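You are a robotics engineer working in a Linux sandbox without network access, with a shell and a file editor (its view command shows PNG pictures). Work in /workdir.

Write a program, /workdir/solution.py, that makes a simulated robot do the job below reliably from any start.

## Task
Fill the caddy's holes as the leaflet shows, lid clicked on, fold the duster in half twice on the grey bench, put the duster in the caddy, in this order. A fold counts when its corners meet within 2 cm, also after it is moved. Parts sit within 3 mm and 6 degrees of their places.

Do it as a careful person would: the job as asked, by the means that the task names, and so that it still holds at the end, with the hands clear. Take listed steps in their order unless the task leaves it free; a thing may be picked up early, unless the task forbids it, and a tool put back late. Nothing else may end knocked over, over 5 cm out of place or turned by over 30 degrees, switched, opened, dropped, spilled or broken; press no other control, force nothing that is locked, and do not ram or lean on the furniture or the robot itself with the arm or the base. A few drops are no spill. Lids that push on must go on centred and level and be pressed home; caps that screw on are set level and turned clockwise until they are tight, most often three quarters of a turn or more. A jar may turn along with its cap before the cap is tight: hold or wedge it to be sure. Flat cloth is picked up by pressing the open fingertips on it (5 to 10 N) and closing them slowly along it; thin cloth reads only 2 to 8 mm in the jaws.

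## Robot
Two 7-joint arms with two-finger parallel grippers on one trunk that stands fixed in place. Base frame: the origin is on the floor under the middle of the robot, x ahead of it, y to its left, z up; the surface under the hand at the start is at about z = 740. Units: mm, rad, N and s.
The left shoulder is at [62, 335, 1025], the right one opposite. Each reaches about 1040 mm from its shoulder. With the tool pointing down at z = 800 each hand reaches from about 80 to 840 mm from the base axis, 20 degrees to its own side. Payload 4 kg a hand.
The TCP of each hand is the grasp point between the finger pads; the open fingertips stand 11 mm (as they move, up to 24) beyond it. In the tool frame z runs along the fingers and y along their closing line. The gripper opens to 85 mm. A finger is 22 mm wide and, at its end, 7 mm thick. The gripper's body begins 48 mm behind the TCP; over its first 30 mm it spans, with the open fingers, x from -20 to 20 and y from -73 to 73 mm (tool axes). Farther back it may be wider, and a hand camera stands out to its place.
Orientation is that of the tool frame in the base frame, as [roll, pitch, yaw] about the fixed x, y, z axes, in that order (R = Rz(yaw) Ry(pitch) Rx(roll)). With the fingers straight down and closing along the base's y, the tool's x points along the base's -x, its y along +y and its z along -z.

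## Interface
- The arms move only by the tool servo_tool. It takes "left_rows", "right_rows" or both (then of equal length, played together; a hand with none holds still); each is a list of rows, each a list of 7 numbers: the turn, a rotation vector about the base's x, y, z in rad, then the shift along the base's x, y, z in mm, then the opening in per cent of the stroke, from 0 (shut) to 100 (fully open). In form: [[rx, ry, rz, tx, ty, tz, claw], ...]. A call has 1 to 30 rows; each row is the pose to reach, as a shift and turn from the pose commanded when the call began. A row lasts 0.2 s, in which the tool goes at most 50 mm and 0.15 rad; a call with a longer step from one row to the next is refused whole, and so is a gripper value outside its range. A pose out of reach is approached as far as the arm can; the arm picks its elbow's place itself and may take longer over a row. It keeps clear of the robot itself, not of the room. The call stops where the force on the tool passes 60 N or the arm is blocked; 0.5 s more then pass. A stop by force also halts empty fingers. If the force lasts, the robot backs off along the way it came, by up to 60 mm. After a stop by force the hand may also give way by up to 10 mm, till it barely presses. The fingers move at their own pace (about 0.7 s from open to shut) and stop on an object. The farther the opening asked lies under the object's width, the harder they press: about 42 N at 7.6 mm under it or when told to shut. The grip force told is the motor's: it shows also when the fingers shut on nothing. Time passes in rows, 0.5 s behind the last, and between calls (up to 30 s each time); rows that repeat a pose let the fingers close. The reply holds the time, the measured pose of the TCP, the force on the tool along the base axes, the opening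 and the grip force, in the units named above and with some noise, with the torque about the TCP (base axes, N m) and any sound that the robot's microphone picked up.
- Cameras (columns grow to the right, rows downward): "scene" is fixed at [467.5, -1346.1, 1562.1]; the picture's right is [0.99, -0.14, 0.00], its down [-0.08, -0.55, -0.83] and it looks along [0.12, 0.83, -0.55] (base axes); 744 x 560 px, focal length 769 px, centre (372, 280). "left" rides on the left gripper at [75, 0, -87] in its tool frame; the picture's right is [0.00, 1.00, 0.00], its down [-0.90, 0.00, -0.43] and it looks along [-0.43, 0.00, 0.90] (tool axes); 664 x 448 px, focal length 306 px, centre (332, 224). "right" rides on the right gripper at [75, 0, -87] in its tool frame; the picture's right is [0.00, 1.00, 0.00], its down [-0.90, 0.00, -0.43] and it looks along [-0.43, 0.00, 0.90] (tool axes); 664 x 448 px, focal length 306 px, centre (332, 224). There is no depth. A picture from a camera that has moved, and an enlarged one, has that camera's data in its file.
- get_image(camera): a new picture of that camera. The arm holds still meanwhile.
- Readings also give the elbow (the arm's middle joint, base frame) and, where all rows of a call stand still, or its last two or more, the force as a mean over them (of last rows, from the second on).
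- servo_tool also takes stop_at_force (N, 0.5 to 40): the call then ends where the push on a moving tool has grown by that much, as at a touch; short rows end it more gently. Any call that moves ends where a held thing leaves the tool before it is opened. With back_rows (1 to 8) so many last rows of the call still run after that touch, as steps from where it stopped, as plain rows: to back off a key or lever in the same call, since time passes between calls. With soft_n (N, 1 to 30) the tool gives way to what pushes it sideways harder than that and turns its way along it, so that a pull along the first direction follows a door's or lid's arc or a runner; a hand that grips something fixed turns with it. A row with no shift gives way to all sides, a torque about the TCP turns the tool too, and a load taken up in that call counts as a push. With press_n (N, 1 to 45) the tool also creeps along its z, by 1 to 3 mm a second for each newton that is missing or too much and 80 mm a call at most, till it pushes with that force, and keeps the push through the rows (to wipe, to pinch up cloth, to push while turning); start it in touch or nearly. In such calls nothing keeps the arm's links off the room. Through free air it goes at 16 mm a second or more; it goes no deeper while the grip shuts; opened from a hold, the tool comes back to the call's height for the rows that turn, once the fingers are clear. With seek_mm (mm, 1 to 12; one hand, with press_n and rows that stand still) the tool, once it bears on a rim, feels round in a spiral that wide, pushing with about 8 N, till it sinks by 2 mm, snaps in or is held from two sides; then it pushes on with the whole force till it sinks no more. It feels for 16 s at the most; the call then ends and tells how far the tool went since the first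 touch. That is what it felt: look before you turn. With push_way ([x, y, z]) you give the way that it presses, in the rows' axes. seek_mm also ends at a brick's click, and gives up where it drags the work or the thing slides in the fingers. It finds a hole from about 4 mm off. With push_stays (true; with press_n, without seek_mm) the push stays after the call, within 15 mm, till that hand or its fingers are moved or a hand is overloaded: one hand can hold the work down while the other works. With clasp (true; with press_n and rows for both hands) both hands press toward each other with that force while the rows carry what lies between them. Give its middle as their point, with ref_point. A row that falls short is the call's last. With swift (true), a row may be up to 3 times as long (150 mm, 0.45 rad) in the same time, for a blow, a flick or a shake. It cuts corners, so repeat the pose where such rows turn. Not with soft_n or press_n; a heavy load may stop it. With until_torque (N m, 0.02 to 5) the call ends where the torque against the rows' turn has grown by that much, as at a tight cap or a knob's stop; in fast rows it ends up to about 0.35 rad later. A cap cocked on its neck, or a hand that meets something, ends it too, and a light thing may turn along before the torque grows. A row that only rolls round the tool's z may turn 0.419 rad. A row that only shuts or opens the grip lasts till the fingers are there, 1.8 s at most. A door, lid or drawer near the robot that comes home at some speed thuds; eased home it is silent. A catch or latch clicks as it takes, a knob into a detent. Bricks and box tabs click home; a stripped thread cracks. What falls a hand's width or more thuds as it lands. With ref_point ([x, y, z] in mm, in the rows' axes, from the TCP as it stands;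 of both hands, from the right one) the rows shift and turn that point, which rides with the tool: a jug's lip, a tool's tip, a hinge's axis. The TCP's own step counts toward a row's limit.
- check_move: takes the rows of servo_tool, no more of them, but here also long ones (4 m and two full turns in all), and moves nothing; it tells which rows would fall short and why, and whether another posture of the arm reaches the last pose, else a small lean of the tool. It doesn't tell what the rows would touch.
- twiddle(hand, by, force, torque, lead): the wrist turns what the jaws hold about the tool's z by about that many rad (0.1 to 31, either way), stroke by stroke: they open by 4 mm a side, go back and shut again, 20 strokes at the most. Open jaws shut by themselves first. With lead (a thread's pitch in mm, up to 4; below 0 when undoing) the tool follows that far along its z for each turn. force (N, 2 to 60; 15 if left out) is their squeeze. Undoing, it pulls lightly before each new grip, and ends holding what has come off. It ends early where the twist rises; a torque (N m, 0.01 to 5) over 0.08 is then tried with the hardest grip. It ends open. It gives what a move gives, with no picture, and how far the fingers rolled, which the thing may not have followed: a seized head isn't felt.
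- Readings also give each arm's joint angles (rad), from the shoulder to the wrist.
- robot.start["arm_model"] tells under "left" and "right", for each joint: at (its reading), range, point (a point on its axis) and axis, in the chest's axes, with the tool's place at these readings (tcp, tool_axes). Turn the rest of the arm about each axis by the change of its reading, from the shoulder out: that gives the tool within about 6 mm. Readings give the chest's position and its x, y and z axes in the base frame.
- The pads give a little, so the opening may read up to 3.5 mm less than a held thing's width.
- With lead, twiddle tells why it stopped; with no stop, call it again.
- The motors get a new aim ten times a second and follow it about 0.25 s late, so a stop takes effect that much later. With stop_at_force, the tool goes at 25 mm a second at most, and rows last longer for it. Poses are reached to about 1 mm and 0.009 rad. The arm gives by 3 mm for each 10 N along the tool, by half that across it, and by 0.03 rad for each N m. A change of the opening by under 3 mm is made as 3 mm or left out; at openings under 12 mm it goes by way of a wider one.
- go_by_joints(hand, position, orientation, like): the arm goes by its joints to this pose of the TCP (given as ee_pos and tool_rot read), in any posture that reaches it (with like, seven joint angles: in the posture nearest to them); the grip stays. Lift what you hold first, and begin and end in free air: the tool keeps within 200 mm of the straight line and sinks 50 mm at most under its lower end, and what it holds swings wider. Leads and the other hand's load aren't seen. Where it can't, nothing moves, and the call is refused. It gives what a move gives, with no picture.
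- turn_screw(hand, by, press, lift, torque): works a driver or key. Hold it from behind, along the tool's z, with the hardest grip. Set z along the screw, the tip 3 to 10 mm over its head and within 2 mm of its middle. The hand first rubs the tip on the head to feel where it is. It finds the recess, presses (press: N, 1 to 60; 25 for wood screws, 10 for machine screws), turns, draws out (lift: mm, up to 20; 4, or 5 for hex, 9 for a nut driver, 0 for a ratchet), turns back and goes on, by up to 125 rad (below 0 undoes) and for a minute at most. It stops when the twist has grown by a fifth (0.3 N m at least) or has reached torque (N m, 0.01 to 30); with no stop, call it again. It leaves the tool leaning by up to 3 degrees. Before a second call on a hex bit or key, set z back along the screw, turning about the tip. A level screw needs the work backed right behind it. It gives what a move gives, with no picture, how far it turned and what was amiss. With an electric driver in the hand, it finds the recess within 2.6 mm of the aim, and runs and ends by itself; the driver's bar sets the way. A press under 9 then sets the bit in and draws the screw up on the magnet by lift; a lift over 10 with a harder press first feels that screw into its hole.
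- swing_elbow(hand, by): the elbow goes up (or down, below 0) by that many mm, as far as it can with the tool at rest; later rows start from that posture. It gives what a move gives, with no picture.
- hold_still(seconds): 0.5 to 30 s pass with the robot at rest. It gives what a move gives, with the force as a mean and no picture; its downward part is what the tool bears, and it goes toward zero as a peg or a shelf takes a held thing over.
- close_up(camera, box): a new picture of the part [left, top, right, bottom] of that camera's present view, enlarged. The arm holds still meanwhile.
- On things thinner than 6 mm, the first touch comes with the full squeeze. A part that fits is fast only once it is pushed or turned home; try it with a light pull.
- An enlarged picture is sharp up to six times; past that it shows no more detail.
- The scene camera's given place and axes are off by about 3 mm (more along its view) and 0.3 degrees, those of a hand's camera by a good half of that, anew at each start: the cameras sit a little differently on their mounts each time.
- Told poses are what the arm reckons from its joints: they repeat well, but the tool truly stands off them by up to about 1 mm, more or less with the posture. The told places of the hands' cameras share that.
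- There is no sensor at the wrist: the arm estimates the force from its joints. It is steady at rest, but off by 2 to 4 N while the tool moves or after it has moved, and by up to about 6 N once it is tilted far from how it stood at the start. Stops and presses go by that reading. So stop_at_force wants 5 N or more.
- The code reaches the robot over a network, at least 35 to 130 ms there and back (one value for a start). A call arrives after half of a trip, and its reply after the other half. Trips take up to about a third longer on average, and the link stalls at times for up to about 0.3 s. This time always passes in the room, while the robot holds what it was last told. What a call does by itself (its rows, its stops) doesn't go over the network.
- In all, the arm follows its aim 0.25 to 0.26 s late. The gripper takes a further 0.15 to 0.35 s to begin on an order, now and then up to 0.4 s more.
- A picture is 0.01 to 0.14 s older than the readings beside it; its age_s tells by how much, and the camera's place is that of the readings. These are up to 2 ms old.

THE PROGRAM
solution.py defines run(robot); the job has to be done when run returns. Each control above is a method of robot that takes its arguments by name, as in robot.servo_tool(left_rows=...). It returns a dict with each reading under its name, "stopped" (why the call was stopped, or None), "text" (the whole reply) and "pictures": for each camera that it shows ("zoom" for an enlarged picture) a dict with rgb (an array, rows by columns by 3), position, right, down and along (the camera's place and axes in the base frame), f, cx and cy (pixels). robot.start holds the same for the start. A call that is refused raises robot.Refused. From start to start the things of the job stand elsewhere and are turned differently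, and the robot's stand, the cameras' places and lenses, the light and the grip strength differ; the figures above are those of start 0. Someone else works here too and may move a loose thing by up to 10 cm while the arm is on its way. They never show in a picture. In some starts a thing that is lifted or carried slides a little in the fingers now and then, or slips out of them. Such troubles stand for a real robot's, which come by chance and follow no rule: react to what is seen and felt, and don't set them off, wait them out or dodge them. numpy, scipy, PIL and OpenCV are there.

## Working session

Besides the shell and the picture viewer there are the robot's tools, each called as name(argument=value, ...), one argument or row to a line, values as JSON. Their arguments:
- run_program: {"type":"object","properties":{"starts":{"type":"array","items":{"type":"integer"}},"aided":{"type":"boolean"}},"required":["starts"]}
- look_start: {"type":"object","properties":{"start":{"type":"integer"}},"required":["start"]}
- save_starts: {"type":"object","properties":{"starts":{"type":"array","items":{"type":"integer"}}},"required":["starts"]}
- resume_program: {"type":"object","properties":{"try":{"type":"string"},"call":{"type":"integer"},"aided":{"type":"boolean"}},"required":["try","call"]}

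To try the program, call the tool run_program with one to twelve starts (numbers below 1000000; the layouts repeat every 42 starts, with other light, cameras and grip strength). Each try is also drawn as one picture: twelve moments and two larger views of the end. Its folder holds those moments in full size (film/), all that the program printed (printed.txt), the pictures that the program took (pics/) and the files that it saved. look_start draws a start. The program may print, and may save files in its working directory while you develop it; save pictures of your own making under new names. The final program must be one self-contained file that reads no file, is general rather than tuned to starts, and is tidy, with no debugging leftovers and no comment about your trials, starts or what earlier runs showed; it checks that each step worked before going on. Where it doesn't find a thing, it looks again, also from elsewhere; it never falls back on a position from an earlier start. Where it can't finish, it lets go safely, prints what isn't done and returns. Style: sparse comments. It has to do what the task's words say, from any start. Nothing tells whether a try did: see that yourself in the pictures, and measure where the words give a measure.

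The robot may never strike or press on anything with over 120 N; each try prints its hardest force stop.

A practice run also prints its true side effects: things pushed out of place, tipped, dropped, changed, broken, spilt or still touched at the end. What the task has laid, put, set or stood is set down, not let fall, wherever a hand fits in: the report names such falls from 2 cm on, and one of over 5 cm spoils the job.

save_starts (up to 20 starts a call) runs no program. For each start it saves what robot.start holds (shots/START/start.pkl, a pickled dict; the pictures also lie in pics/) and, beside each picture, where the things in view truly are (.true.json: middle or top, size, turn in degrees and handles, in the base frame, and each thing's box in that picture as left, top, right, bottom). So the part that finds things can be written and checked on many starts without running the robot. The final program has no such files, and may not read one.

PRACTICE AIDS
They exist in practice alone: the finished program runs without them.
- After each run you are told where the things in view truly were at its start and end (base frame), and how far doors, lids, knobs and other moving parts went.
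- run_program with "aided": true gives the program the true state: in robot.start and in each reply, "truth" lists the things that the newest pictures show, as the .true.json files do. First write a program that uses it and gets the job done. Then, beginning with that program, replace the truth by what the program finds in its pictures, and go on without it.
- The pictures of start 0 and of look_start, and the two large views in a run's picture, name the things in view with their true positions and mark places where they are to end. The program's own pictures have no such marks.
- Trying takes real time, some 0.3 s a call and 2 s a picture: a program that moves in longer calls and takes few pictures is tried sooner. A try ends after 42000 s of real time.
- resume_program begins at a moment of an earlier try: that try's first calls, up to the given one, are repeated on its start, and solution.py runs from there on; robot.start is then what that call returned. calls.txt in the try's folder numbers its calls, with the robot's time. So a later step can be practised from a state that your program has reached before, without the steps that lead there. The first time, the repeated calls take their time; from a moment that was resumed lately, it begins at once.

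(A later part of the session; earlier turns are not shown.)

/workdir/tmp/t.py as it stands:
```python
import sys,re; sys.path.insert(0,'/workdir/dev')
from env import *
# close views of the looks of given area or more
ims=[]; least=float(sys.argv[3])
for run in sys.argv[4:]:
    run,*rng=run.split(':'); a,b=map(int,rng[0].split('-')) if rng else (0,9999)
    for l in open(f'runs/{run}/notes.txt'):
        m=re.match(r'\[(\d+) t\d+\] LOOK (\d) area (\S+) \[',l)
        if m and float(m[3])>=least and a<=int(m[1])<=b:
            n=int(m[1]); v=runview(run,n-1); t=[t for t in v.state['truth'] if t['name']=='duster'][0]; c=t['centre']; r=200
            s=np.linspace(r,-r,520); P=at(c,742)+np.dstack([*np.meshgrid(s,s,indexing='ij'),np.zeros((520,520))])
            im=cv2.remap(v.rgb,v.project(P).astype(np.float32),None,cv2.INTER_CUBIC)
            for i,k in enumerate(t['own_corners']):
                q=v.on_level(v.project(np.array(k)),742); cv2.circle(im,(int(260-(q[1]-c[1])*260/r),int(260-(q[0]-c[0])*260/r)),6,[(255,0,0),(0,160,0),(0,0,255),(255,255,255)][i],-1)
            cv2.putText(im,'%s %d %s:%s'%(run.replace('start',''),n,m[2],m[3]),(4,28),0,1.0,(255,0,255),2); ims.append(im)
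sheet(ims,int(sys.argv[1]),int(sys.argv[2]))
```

View /workdir/tmp/a.png

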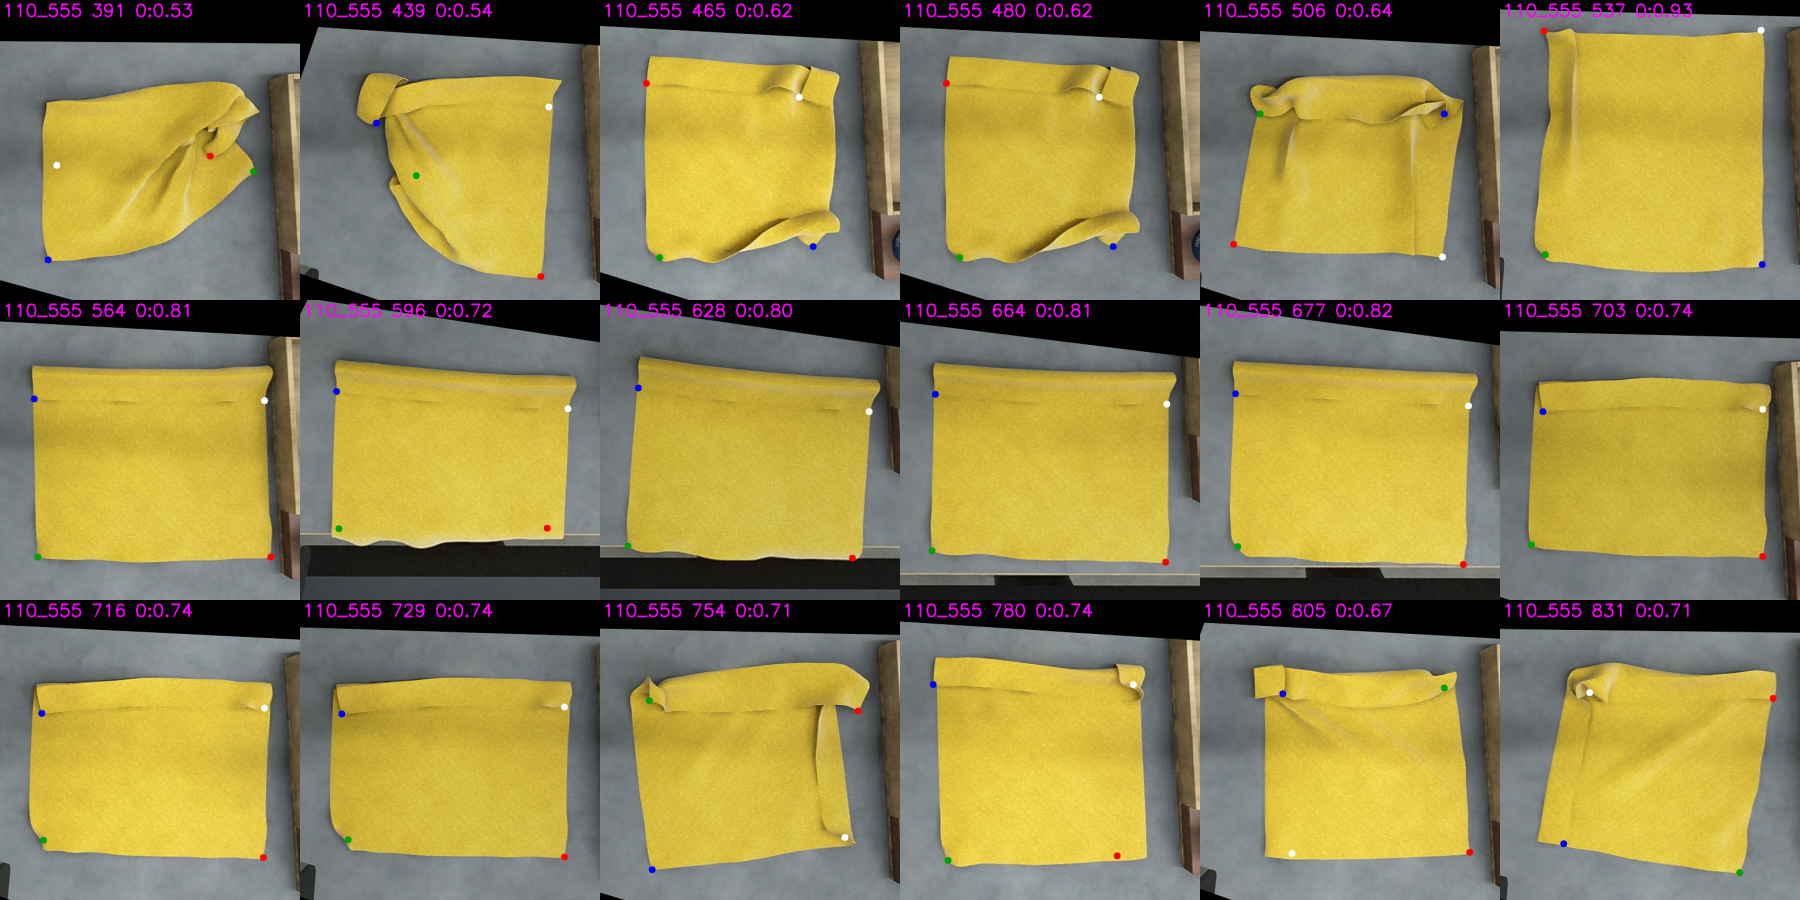

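```bash
cd /workdir && awk -F'[][ ]' '$2>=564 && $2<=660' runs/110_start555/notes.txt | cut -c1-230; echo; awk '$1>=576 && $1<=584' runs/110_start555/trace.txt | cut -c1-420; echo;  awk '$1>=644 && $1<=652' runs/110_start555/trace.txt | cut -c1-520
```

```text
[564 t1235] LOOK 0 area 0.81 [[342, -135, 741], [342, 177, 741], [553, 181, 742], [551, -126, 742]] sides [209, 312, 211, 307] open 0.82 top 758.00 w 85.20 85.20
[564 t1235] box [264.5 315.6] 0.95
[564 t1235] CHECKPOINT f0_9
[564 t1235] NEAT 0 [264.5 315.6] 0.95 True gap 0
[564 t1235] near edge 303.48 1.11 0.80 0.08 (1, 7) (0, 1)
[564 t1235] breadth 28.75
[564 t1235] breadth 21.73
[574 t1258] drawn [[199, -108, 730], [215, 191, 761], [407, 209, 742], [408, -102, 742]] sides [209, 301, 193, 311] open 0.82 top 786.00 w 4.10 3.10
[577 t1259] near 216.00 [193.8 193.9] [192.  -80.2]
[580 t1271] scooped [0.0, 0.0]
[588 t1283] TROUBLE the duster's edge did not come into the jaws
[596 t1293] LOOK 0 area 0.72 [[203, -68, 702], [214, 232, 722], [409, 231, 742], [386, -77, 742]] sides [187, 300, 196, 308] open 0.78 top 759.00 w 85.20 85.20
[596 t1293] box [245.  317.2] 0.90
[596 t1293] CHECKPOINT f0_10
[596 t1293] NEAT 0 [245.  317.2] 0.90 True gap 0
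[596 t1293] near edge 306.27 1.55 0.99 0.13 (1, 4) (0, 11)
[596 t1293] breadth 24.79
[596 t1293] breadth 20.63
[606 t1314] drawn [[204, -112, 692], [216, 190, 703], [382, 198, 742], [373, -111, 742]] sides [176, 302, 170, 309] open 0.71 top 759.00 w 4.10 4.10
[609 t1316] near 216.00 [200.2 177.2] [197.5 -88.5]
[612 t1328] scooped [0.7, 0.0]
[620 t1340] TROUBLE the duster's edge did not come into the jaws
[628 t1351] LOOK 0 area 0.80 [[192, -105, 726], [218, 203, 741], [430, 189, 742], [398, -119, 742]] sides [207, 309, 212, 309] open 0.82 top 759.00 w 85.20 85.20
[628 t1351] box [262.5 318.1] 0.93
[628 t1351] CHECKPOINT f0_11
[628 t1351] NEAT 0 [262.5 318.1] 0.93 True gap 0
[628 t1351] near edge 302.14 1.16 1.34 0.16 (1, 8) (0, 14)
[628 t1351] breadth 30.54
[628 t1351] breadth 26.08
[638 t1370] drawn [[192, -111, 720], [207, 201, 736], [418, 190, 742], [396, -120, 742]] sides [205, 312, 211, 310] open 0.82 top 759.00 w 3.10 3.10
[641 t1372] near 216.00 [202.9 172. ] [190.  -77.1]
[647 t1380] drawn [[194, -116, 723], [206, 195, 730], [413, 191, 742], [396, -120, 742]] sides [202, 311, 207, 311] open 0.81 top 758.00 w 3.10 3.10
[650 t1382] near 216.00 [198.  173.5] [192. -82.]
[651 t1386]   >> left hand out of reach, approached as far as the arm can: row 5 (row 5: the arm would meet the robot's body; short by 4.0 mm and 0.0 rad)
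[657 t1395] TROUBLE the hands did not reach their places

576 t1259.4 (4208s) close_up {'camera': 'left', 'box': [182, 105, 594, 383]}  
577 t1259.4 (4209s) close_up {'camera': 'right', 'box': [74, 121, 478, 394]}  
578 t1261.7 (4212s) servo_tool {'left_rows': 7, 'right_rows': 7} l [228.4 189.4 751.8] hd-85 lean[24. 22.] w78.5 F[-2.7 -0.1 -0.1] J[ 1.   0.9 -0.6  2.5  1.3  0.9 -1.3] r [226.1 -78.8 748.2] hd88 lean[25. -7.] w78.5 F[-0.8 -0.8  1.3] J[ 1.1  0.8 -0.5  2.4  1.5  0.8 -1.4]  C[[196, -107, 722], [219, 196, 688], [356, 234, 742], [397, -75, 742]] 
579 t1264.8 (4217s) servo_tool {'left_rows': 12, 'right_rows': 12} l [234.3 188.4 772. ] hd-85 lean[25. 21.] w78.5 F[-1.9 -0.5 -1.8] J[ 0.9  0.8 -0.6  2.5  1.3  1.  -1.3] r [232.1 -79.4 772.4] hd89 lean[26. -7.] w78.5 F[ 0.2 -0.5 -0.5] J[ 1.1  0.7 -0.5  2.4  1.4  0.8 -1.2]  C[[197, -107, 722], [218, 196, 688], [356, 234, 742], [397, -75, 742]] 
580 t1270.6 (4226s) servo_tool {'left_rows': 26, 'right_rows': 26} l [200.4 185.4 767.6] hd-85 lean[25. 21.] w0.0 F[ 1.   0.1 -1.1] J[ 1.   0.9 -0.7  2.5  1.2  1.  -1.4] r [198.  -76.7 768.8] hd88 lean[26. -7.] w0.0 F[ 0.  -0.3  0.7] J[ 1.2  0.7 -0.5  2.4  1.3  0.8 -1.3]  C[[197, -107, 722], [220, 196, 688], [356, 234, 742], [397, -75, 742]] 
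581 t1272.3 (4229s) servo_tool {'left_rows': 2, 'right_rows': 2} l [214.9 185.7 770.2] hd-85 lean[25. 21.] w30.0 F[-1.6 -1.  -0.8] J[ 1.   0.8 -0.7  2.5  1.2  1.  -1.3] r [212.3 -78.2 771.7] hd88 lean[26. -7.] w30.0 F[-1.7 -0.4  0.6] J[ 1.1  0.7 -0.5  2.4  1.3  0.8 -1.3]  C[[196, -107, 722], [221, 196, 688], [356, 234, 742], [397, -75, 742]] 
582 t1273.9 (4231s) servo_tool {'left_rows': 5, 'right_rows': 5} l [203.9 189.2 802.3] hd-85 lean[25. 21.] w78.0 F[-0.5 -0.1 -1.2] J[ 1.   0.7 -0.7  2.5  1.1  1.  -1.2] r [201.4 -78.4 802.7] hd88 lean[26. -7.] w78.7 F[-0.8 -0.6 -0.9] J[ 1.1  0.6 -0.6  2.4  1.2  0.8 -1.2]  C[[199, -108, 716], [218, 195, 679], [348, 234, 742], [392, -73, 742]] 
583 t1275.8 (4233s) servo_tool {'left_rows': 5, 'right_rows': 5} l [336.6 169.1 811.3] hd-88 lean[ 8. 20.] w2.9 F[-0.1  0.8 -0.6] J[ 0.2  0.9 -1.   2.1  1.1  1.2 -0.4] r [336.6 -95.4 811.4] hd90 lean[ 8. -6.] w3.1 F[-1.4 -0.5  1.5] J[ 0.3  0.7 -0.9  2.1  1.   0.9 -0.2]  C[[199, -108, 716], [218, 195, 679], [348, 234, 742], [392, -73, 742]] 
584 t1277.0 (4234s) servo_tool {'left_rows': 3, 'right_rows': 3} l [336.4 169.4 778.3] hd-88 lean[ 8. 21.] w2.9 F[-1.1  1.2  1. ] J[ 0.2  0.9 -1.   2.1  1.2  1.2 -0.4] r [336.3 -94.9 777.8] hd89 lean[ 9. -7.] w3.1 F[-1.1 -1.3  1.8] J[ 0.3  0.8 -0.8  2.1  1.1  0.8 -0.4]  C[[199, -108, 716], [218, 195, 679], [348, 234, 742], [392, -73, 742]] 

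644 t1376.7 (4344s) servo_tool {'left_rows': 3, 'right_rows': 3} l [239.3 171.6 770.5] hd-91 lean[ 9. 20.] w3.1 F[ 0.  -0.8 -0.1] J[ 0.6  0.8 -0.8  2.3  1.1  0.9 -0.7] r [226.9 -85.1 770.4] hd87 lean[ 8. -7.] w3.1 F[-1.7 -1.2  1.3] J[ 0.7  0.7 -0.6  2.3  1.   0.6 -0.7]  C[[192, -111, 720], [207, 201, 736], [418, 190, 742], [396, -120, 742]] 
645 t1377.9 (4346s) servo_tool {'left_rows': 3, 'right_rows': 3, 'press_n': 10, 'push_way': [0, 0, -1]} l [239.5 171.6 767. ] hd-91 lean[ 9. 20.] w2.9 F[-0.5  0.4 12.5] J[ 0.6  0.8 -0.8  2.3  1.1  0.9 -0.7] r [226.5 -85.3 766.9] hd87 lean[ 8. -7.] w3.1 F[-1.7 -3.7 13.4] J[ 0.7  0.7 -0.6  2.3  1.1  0.6 -0.7]  C[[189, -112, 726], [207, 201, 737], [418, 190, 742], [396, -120, 742]] 
646 t1379.5 (4350s) servo_tool {'left_rows': 5, 'right_rows': 5, 'press_n': 10, 'push_way': [0, 0, -1]} l [232.5 170.2 765.8] hd-89 lean[ 9. 21.] w4.1 F[3.8 0.6 8.8] J[ 0.6  0.8 -0.8  2.3  1.1  0.9 -0.7] r [230.5 -92.2 766.7] hd90 lean[ 9. -6.] w3.1 F[ 0.   3.9 10.8] J[ 0.7  0.7 -0.6  2.3  1.1  0.6 -0.7]  C[[192, -118, 727], [207, 197, 732], [415, 190, 742], [396, -120, 742]] 
647 t1380.5 (4352s) servo_tool {'left_rows': 2, 'right_rows': 2} l [230.5 169.6 802.1] hd-89 lean[ 8. 21.] w3.1 F[-0.5 -0.5 -2.6] J[ 0.5  0.7 -0.8  2.3  0.9  1.  -0.6] r [230.2 -95.5 803.5] hd90 lean[ 8. -7.] w3.1 F[-0.8 -0.1  0.2] J[ 0.6  0.6 -0.7  2.3  0.9  0.7 -0.5]  C[[194, -116, 723], [206, 195, 730], [413, 191, 742], [396, -120, 742]] 
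648 t1382.0 (4353s) servo_tool {'left_rows': 4, 'right_rows': 4} l [206.3 176.9 794. ] hd-85 lean[25. 22.] w70.3 F[ 0.5 -1.4 -0.6] J[ 1.   0.8 -0.7  2.4  1.1  1.  -1.2] r [206.4 -99.9 794.5] hd89 lean[26. -7.] w70.8 F[-0.2 -0.7  1.2] J[ 1.3  0.6 -0.3  2.4  1.2  0.7 -1.2]  C[[194, -116, 722], [206, 195, 730], [413, 191, 742], [396, -120, 742]] 
649 t1382.0 (4353s) close_up {'camera': 'left', 'box': [185, 104, 598, 383]}  
650 t1382.0 (4354s) close_up {'camera': 'right', 'box': [67, 122, 475, 396]}  
651 t1385.9 (4355s) servo_tool {'left_rows': 7, 'right_rows': 7} l [220.4 168.2 763.9] hd-85 lean[25. 21.] w78.5 F[-1.  -0.2  0.1] J[ 1.7  0.7  0.3  2.4  0.8  0.4 -0.7] r [219.8 -81.  756.7] hd88 lean[25. -7.] w78.7 F[-0.3 -0.5  1.2] J[ 1.3  0.7 -0.3  2.4  1.4  0.6 -1.3]  C[[194, -116, 722], [206, 195, 730], [413, 191, 742], [396, -120, 742]] left hand out of reach, approached as far as the arm can: row 5 (row 5: the arm would meet the robot's body; short by 4.0 mm and 0.0 rad)
652 t1388.0 (4357s) servo_tool {'left_rows': 6, 'right_rows': 6} l [336.9 169.2 811.2] hd-88 lean[ 8. 20.] w4.8 F[-1.   0.1 -0.9] J[ 0.8  0.6 -0.1  2.1  0.6  0.7  0.2] r [337.1 -95.7 811.1] hd90 lean[ 9. -6.] w3.6 F[ 0.  -0.4 -0.9] J[ 0.4  0.6 -0.7  2.1  0.9  0.7 -0.1]  C[[194, -116, 722], [206, 195, 730], [413, 191, 742], [396, -120, 742]] 
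```

```bash
cd /workdir && awk -F'[][ ]' '$2>=255 && $2<=360' runs/110_start591/notes.txt | cut -c1-230; grep -h scooped runs/110_*/notes.txt | wc -l;  grep scooped runs/110_*/notes.txt | cut -c1-80
```

```text
[256 t542] LOOK 0 area 0.65 GLANCE [[320, 144, 741], [347, -94, 741], [524, -69, 779], [531, 133, 742]] sides [211, 239, 182, 205] open 0.63 top 788.00 w 85.30 2.10
[262 t549] LOOK 0 area 0.63 [[320, 144, 741], [347, -94, 741], [526, -40, 766], [531, 132, 742]] sides [211, 239, 188, 173] open 0.64 top 776.00 w 85.30 85.30
[262 t549] box [258.8 272.5] 0.87
[262 t549] CHECKPOINT f0_3
[262 t549] NEAT 0 [258.8 272.5] 0.87 True gap 0
[262 t549] near edge 270.22 0.60 1.51 0.24 (0, 1) (1, 31)
[272 t573] drawn [[203, 193, 728], [203, -44, 729], [388, -7, 762], [406, 161, 742]] sides [205, 237, 191, 170] open 0.63 top 774.00 w 3.10 3.60
[275 t575] near 211.57 [198.6 171.9] [198.7 -61.6]
[279 t589] scooped [14.0, 2.1]
[287 t602] TROUBLE the duster's edge did not come into the jaws
[290 t607] FAULT gap 8.02 0 16
[295 t613] LOOK 0 area 0.64 [[232, 188, 741], [254, -50, 741], [433, -2, 763], [442, 163, 742]] sides [211, 239, 186, 166] open 0.64 top 774.00 w 85.30 85.30
[295 t613] box [255.9 274.7] 0.88
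[295 t613] CHECKPOINT f0_4
[295 t613] NEAT 0 [255.9 274.7] 0.88 True gap 0
[295 t613] near edge 272.44 0.64 0.89 0.16 (0, 2) (1, 34)
[305 t634] drawn [[203, 196, 725], [201, -42, 737], [390, 0, 761], [406, 164, 742]] sides [206, 238, 195, 165] open 0.64 top 773.00 w 2.90 3.90
[308 t636] near 214.88 [200.9 169.2] [198.7 -57.6]
[311 t649] scooped [0.0, 2.1]
[319 t662] TROUBLE the duster's edge did not come into the jaws
[322 t668] FAULT gap 9.32 0 16
[327 t673] LOOK 0 area 0.64 [[246, 194, 741], [256, -43, 741], [438, -1, 762], [453, 161, 742]] sides [209, 237, 187, 163] open 0.65 top 773.00 w 84.80 85.30
[327 t673] box [256. 274.] 0.89
[327 t673] CHECKPOINT f0_5
[327 t673] NEAT 0 [256. 274.] 0.89 True gap 0
[327 t673] near edge 271.26 0.62 0.64 0.15 (0, 1) (1, 35)
[337 t695] drawn [[202, 194, 728], [203, -43, 738], [391, 2, 761], [406, 165, 742]] sides [206, 237, 194, 164] open 0.65 top 773.00 w 3.10 3.90
[340 t696] near 214.50 [200.5 164.2] [199.7 -52.7]
[344 t713] scooped [14.3, 2.1]
[352 t724] TROUBLE the duster's edge did not come into the jaws
[354 t728] FAULT gap 9.15 0 16
[359 t734] LOOK 0 area 0.64 [[232, 191, 741], [256, -46, 741], [437, 6, 762], [442, 167, 742]] sides [211, 238, 189, 162] open 0.65 top 773.00 w 85.30 85.30
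[359 t734] box [256.7 275.4] 0.88
[359 t734] CHECKPOINT f0_6
[359 t734] NEAT 0 [256.7 275.4] 0.88 True gap 0
[359 t734] near edge 272.42 0.61 0.73 0.15 (0, 2) (1, 36)
[359 t734] SAY C
[359 t734] PASS lr 2.53 0 [(0, 49), (1, 37)] | [282.8  54.8   0.1] [570.  20.   0.]
41
runs/110_start547/notes.txt:[283 t539] scooped [2.4, 1.7]
runs/110_start547/notes.txt:[340 t674] scooped [1.7, 1.7]
runs/110_start547/notes.txt:[472 t985] scooped [5.5, 1.7]
runs/110_start547/notes.txt:[528 t1116] scooped [1.7, 1.7]
runs/110_start547/notes.txt:[567 t1206] scooped [1.9, 1.9]
runs/110_start547/notes.txt:[601 t1284] scooped [2.9]
runs/110_start549/notes.txt:[286 t573] scooped [1.5, 1.5]
runs/110_start549/notes.txt:[325 t672] scooped [2.1, 2.5]
runs/110_start549/notes.txt:[360 t766] scooped [4.0]
runs/110_start555/notes.txt:[522 t1142] scooped [1.7, 1.7]
runs/110_start555/notes.txt:[580 t1271] scooped [0.0, 0.0]
runs/110_start555/notes.txt:[612 t1328] scooped [0.7, 0.0]
runs/110_start555/notes.txt:[848 t1822] scooped [1.9, 1.7]
runs/110_start564/notes.txt:[261 t514] scooped [1.6, 1.6]
runs/110_start564/notes.txt:[300 t609] scooped [2.0, 2.0]
runs/110_start564/notes.txt:[337 t703] scooped [4.0]
runs/110_start585/notes.txt:[245 t478] scooped [1.6, 1.6]
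runs/110_start585/notes.txt:[284 t570] scooped [1.9, 1.9]
runs/110_start585/notes.txt:[319 t661] scooped [4.5]
runs/110_start589/notes.txt:[450 t936] scooped [1.9, 1.6]
runs/110_start589/notes.txt:[507 t1059] scooped [1.6, 1.6]
runs/110_start591/notes.txt:[279 t589] scooped [14.0, 2.1]
runs/110_start591/notes.txt:[311 t649] scooped [0.0, 2.1]
runs/110_start591/notes.txt:[344 t713] scooped [14.3, 2.1]
runs/110_start591/notes.txt:[454 t973] scooped [2.1, 1.6]
runs/110_start591/notes.txt:[510 t1112] scooped [1.6, 1.6]
runs/110_start591/notes.txt:[549 t1209] scooped [2.1, 2.1]
runs/110_start591/notes.txt:[584 t1302] scooped [4.4]
runs/110_start597/notes.txt:[287 t538] scooped [2.0, 2.0]
runs/110_start597/notes.txt:[342 t664] scooped [1.5, 2.0]
runs/110_start597/notes.txt:[399 t804] scooped [1.5, 2.5]
runs/110_start597/notes.txt:[582 t1209] scooped [2.0, 2.0]
runs/110_start597/notes.txt:[665 t1404] scooped [1.5, 1.5]
runs/110_start597/notes.txt:[704 t1498] scooped [2.0, 2.0]
runs/110_start597/notes.txt:[739 t1592] scooped [4.5]
runs/110_start606/notes.txt:[257 t494] scooped [1.5, 1.5]
runs/110_start606/notes.txt:[304 t598] scooped [4.0, 2.0]
runs/110_start606/notes.txt:[338 t676] scooped [2.8]
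runs/110_start627/notes.txt:[316 t616] scooped [1.6, 1.6]
runs/110_start627/notes.txt:[355 t709] scooped [1.9, 1.9]
runs/110_start627/notes.txt:[390 t797] scooped [2.9]
```

```bash
cd /workdir && awk '$1>=585 && $1<=588' runs/110_start555/trace.txt | cut -c1-420; echo; awk -F'[][ ]' '$2>=831 && $2<=852' runs/110_start555/notes.txt | cut -c1-200 | head -60; echo; awk '$1>=843 && $1<=852' runs/110_start555/trace.txt | cut -c1-420
```

```text
585 t1278.2 (4235s) servo_tool {'left_rows': 3, 'right_rows': 3} l [336.8 169.2 770.8] hd-88 lean[ 8. 21.] w2.9 F[-1.1  1.2  1.4] J[ 0.2  0.9 -1.   2.1  1.2  1.2 -0.4] r [336.5 -95.  769.8] hd89 lean[ 8. -7.] w3.1 F[-0.9 -1.   1.3] J[ 0.3  0.8 -0.8  2.1  1.1  0.8 -0.4]  C[[199, -108, 716], [218, 195, 679], [348, 234, 742], [392, -73, 742]] 
586 t1279.5 (4237s) servo_tool {'left_rows': 3, 'right_rows': 3, 'press_n': 10, 'push_way': [0, 0, -1]} l [336.3 168.9 767.8] hd-88 lean[ 8. 21.] w2.9 F[-1.7  0.6  8.1] J[ 0.2  0.9 -0.9  2.1  1.2  1.2 -0.5] r [336.  -95.2 765.8] hd89 lean[ 9. -6.] w2.9 F[-2.3 -2.6  9. ] J[ 0.3  0.8 -0.7  2.1  1.2  0.8 -0.4]  C[[199, -108, 716], [218, 195, 679], [348, 234, 742], [392, -73, 742]] 
587 t1281.9 (4242s) servo_tool {'left_rows': 9, 'right_rows': 9, 'press_n': 10, 'push_way': [0, 0, -1]} l [387.1 168.8 767.7] hd-88 lean[ 8. 21.] w3.1 F[-2.2 -1.5  8.5] J[ 0.2  1.  -0.9  2.   1.2  1.2 -0.3] r [385.4 -94.5 766.1] hd90 lean[ 9. -7.] w3.6 F[-6.8 -2.8 12.9] J[ 0.3  0.8 -0.7  2.   1.1  0.8 -0.2]  C[[201, -67, 703], [211, 232, 722], [409, 231, 742], [386, -77, 742]] 
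588 t1283.0 (4244s) servo_tool {'left_rows': 2, 'right_rows': 2} l [388.  169.5 803.9] hd-88 lean[ 8. 21.] w2.9 F[-0.4 -0.5 -0.7] J[ 0.1  0.9 -1.   2.   1.1  1.2 -0.2] r [387.7 -95.4 802.4] hd90 lean[ 9. -7.] w3.1 F[-0.3 -1.1  0.1] J[ 0.2  0.8 -0.8  2.   1.   0.9 -0.1]  C[[203, -68, 702], [215, 232, 721], [409, 231, 742], [386, -77, 742]] 

[831 t1780] LOOK 0 area 0.71 [[560, -94, 742], [327, -50, 741], [366, 185, 742], [568, 150, 741]] sides [244, 237, 238, 205] open 0.72 top 775.00 w 85.20 85.20
[831 t1780] box [277.6 276.7] 0.90
[831 t1780] CHECKPOINT f0_20
[831 t1780] NEAT 0 [277.6 276.7] 0.90 True gap 0
[831 t1780] near edge 271.27 0.82 0.77 0.04 (2, 32) (1, 3)
[831 t1780] breadth 17.13
[831 t1780] breadth 23.68
[841 t1806] drawn [[441, -77, 743], [204, -73, 733], [199, 164, 741], [406, 166, 741]] sides [245, 237, 237, 207] open 0.71 top 775.00 w 3.10 3.10
[844 t1808] near 215.75 [197.8 171.3] [200.8 -43.1]
[847 t1820]   >> left hand out of reach, approached as far as the arm can: row 20 (row 20: the arm would meet the robot's body; short by 3.0 mm and 0.0 rad)
[848 t1822] scooped [1.9, 1.7]
[849 t1826] high [[310, -80, 743], [246, -77, 911], [248, 159, 909], [275, 166, 741]] sides [248, 179, 236, 170] open 0.28 top 913.00 w 1.90 1.70
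[849 t1826] SAY NARROW
[849 t1826] FAULT gap -8.19 0 15
[849 t1826] FAULT gap -4.19 0 17
[849 t1826] FAULT gap -1.62 0 17
[849 t1826] FAULT gap 2.15 0 18
[849 t1826] FAULT gap -9.11 0 15
[849 t1826] FAULT gap -5.45 0 15
[849 t1826] FAULT gap -2.99 0 16
[849 t1826] FAULT gap -0.13 0 17
[849 t1826] FAULT gap -9.28 0 16
[849 t1826] FAULT gap -7.20 0 17
[849 t1826] FAULT gap -4.89 0 17
[849 t1826] FAULT gap -2.57 0 18
[849 t1826] FAULT gap -9.23 0 15
[849 t1826] FAULT gap -6.83 0 16
[849 t1826] FAULT gap -4.10 0 17
[849 t1826] FAULT gap -1.52 0 18
[849 t1826] TROUBLE the arms have no room to carry the duster
[849 t1826] FAULT gap -10.37 1 12
[849 t1826] FAULT gap -10.42 0 8
[849 t1826] FAULT gap -10.37 0 7
[849 t1826] FAULT gap -10.37 1 10
[852 t1831] FAULT gap -9.04 0 16
[852 t1831] FAULT gap -3.15 0 22
[852 t1831] FAULT gap -4.84 0 22
[852 t1831] FAULT gap 2.78 0 32
[852 t1831] FAULT gap -0.80 0 35
[852 t1831] FAULT gap 4.03 0 19
[852 t1831] FAULT gap 7.19 0 21

843 t1807.6 (5511s) close_up {'camera': 'left', 'box': [182, 105, 595, 384]}  
844 t1807.6 (5512s) close_up {'camera': 'right', 'box': [72, 128, 478, 402]}  
845 t1811.9 (5515s) servo_tool {'left_rows': 7, 'right_rows': 7} l [237.1 168.1 746.9] hd-86 lean[22. 22.] w85.2 F[-0.7 -0.5  0.3] J[ 1.6  0.8  0.4  2.4  0.7  0.3 -0.5] r [240.5 -42.8 742.5] hd90 lean[23.  0.] w85.2 F[-1.4 -0.4 -0.4] J[ 1.   0.8 -0.5  2.4  1.6  0.7 -1.4]  C[[441, -77, 743], [204, -73, 733], [199, 164, 741], [406, 166, 741]] 
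846 t1815.0 (5522s) servo_tool {'left_rows': 12, 'right_rows': 12} l [243.  166.3 769. ] hd-86 lean[22. 21.] w85.2 F[-0.6 -0.3 -0.8] J[ 1.6  0.7  0.4  2.4  0.7  0.4 -0.5] r [245.7 -43.7 769.4] hd90 lean[23. -0.] w85.2 F[-1.2 -1.1 -1.7] J[ 1.   0.7 -0.5  2.3  1.5  0.7 -1.2]  C[[441, -77, 743], [203, -69, 745], [206, 164, 755], [406, 166, 741]] 
847 t1819.7 (5536s) servo_tool {'left_rows': 28, 'right_rows': 28} l [211.4 162.8 770.5] hd-86 lean[22. 21.] w16.8 F[-2.1  2.8  1.1] J[ 1.7  0.7  0.4  2.4  0.5  0.4 -0.4] r [212.4 -43.8 769.8] hd90 lean[23.  0.] w16.8 F[ 1.9 -3.  -1.7] J[ 1.   0.7 -0.6  2.4  1.5  0.7 -1.3]  C[[441, -77, 743], [205, -70, 750], [210, 163, 760], [406, 166, 741]] left hand out of reach, approached as far as the arm can: row 20 (row 20: t
848 t1821.9 (5544s) servo_tool {'left_rows': 6, 'right_rows': 6} l [211.1 162.9 770.3] hd-86 lean[22. 21.] w1.9 F[-1.9  1.9  0.4] J[ 1.7  0.7  0.4  2.4  0.5  0.4 -0.4] r [212.2 -43.6 769.8] hd90 lean[23.  0.] w1.7 F[ 2.6 -2.4  1.5] J[ 1.   0.7 -0.6  2.4  1.5  0.8 -1.3]  C[[441, -77, 743], [214, -73, 762], [215, 162, 762], [406, 166, 741]] 
849 t1825.5 (5561s) servo_tool {'left_rows': 15, 'right_rows': 15} l [247.5 159.2 918.8] hd-90 lean[ 0. 20.] w1.9 F[-1.6  4.   6. ] J[1.2 0.3 0.2 2.1 0.2 1.1 0.5] r [246.  -48.3 918.2] hd90 lean[-0. -0.] w1.7 F[ 0.  -5.3 -3.5] J[ 0.2  0.4 -1.1  2.   0.5  1.   0.1]  C[[310, -80, 743], [246, -77, 911], [248, 159, 909], [275, 166, 741]] 
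850 t1828.6 (5570s) servo_tool {'left_rows': 5, 'right_rows': 5} l [247.5 159.6 918.6] hd-90 lean[ 0. 20.] w49.9 F[-3.   4.1  4.4] J[1.2 0.3 0.3 2.1 0.2 1.1 0.5] r [246.3 -48.2 917.7] hd90 lean[-0. -0.] w50.4 F[ 0.1 -4.4 -4.7] J[ 0.2  0.4 -1.1  2.   0.5  1.   0.1]  C[[310, -80, 743], [264, -65, 751], [255, 124, 760], [279, 170, 741]] 
851 t1829.4 (5571s) servo_tool {'left_rows': 1, 'right_rows': 1} l [247.5 159.6 918.6] hd-90 lean[ 0. 20.] w49.9 F[-3.1  3.9  4.1] J[1.2 0.3 0.3 2.1 0.2 1.1 0.5] r [246.3 -48.2 917.7] hd90 lean[-0. -0.] w50.4 F[ 0.2 -4.3 -4.5] J[ 0.2  0.4 -1.1  2.   0.5  1.   0.1]  C[[310, -80, 743], [264, -65, 751], [255, 124, 760], [279, 170, 741]] 
852 t1830.8 (5572s) swing_elbow {'hand': 'right', 'by': 28.507591452783572} r [246.5 -48.  917.7] hd90 lean[-0. -0.] w50.4 F[ 0.2 -3.9 -4.7] J[ 0.3  0.4 -0.8  2.   0.3  0.9  0.2]  C[[310, -80, 743], [264, -65, 751], [255, 124, 760], [279, 170, 741]] 
```

```bash
cd /workdir && awk -F'[][ ]' '$2>=465 && $2<=481' runs/110_start555/notes.txt | cut -c1-200 | head -60; python3 tmp/t.py 6 300 0.4 110_start589:400-999 110_start597:240-660
```

```text
[465 t1014] LOOK 0 area 0.62 [[574, 153, 742], [347, 137, 755], [356, -70, 741], [555, -49, 745]] sides [202, 227, 207, 200] open 0.62 top 775.00 w 85.20 85.20
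[465 t1014] box [271.9 249.5] 0.89
[465 t1014] CHECKPOINT f0_5
[465 t1014] NEAT 0 [271.9 249.5] 0.89 True gap 0
[465 t1014] near edge 215.01 1.27 3.42 0.57 (1, 6) (2, 1)
[465 t1014] near edge 238.40 1.27 3.48 0.32 (1, 6) (2, 35)
[465 t1014] SAY C
[465 t1014] PASS lr 6.08 0 [(0, 43), (1, 40)] | [477.2 108.   -1.6] [570.  40.   0.]
[465 t1014] FAULT gap -5.09 11 12
[465 t1014] FAULT gap -3.90 16 17
[465 t1014] FAULT gap -5.14 17 18
[465 t1014] FAULT gap -1.24 24 25
[465 t1014] FAULT gap -5.12 31 32
[469 t1023] FAULT gap -16.79 18 19
[469 t1023] FAULT gap -16.62 23 24
[469 t1023] FAULT gap -16.86 20 21
[469 t1023] FAULT gap -16.28 30 31
[469 t1023] FAULT gap -17.00 30 31
[472 t1029] ROUTE fault right 0 51.19 [372.  106.1 829.1] [-0.29  0.26  0.28  1.9  -0.08  1.    0.6 ]
[472 t1029] ROUTE fault right 1 51.19 [372.  106.1 829.1] [-0.29  0.26  0.28  1.9  -0.08  1.    0.6 ]
[474 t1033] ROUTE fault right 2 59.83 [372.  106.1 829.1] [ 0.07  0.23  0.02  1.55 -0.    1.36 -0.04]
[474 t1033] TROUBLE the right hand did not reach its place
[480 t1037] LOOK 0 area 0.62 [[574, 153, 742], [347, 137, 755], [356, -70, 741], [555, -49, 745]] sides [202, 227, 207, 200] open 0.62 top 775.00 w 85.20 85.20
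[480 t1037] box [271.9 249.1] 0.89
[480 t1037] CHECKPOINT f0_6
[480 t1037] NEAT 0 [271.9 249.1] 0.89 True gap 0
[480 t1037] near edge 230.04 1.41 3.54 0.27 (1, 8) (2, 36)
[480 t1037] SAY C
[480 t1037] PASS lr 8.89 0 [(1, 40), (2, 57)] | [397.2  33.5   0.2] [570.  40.   0.]
```

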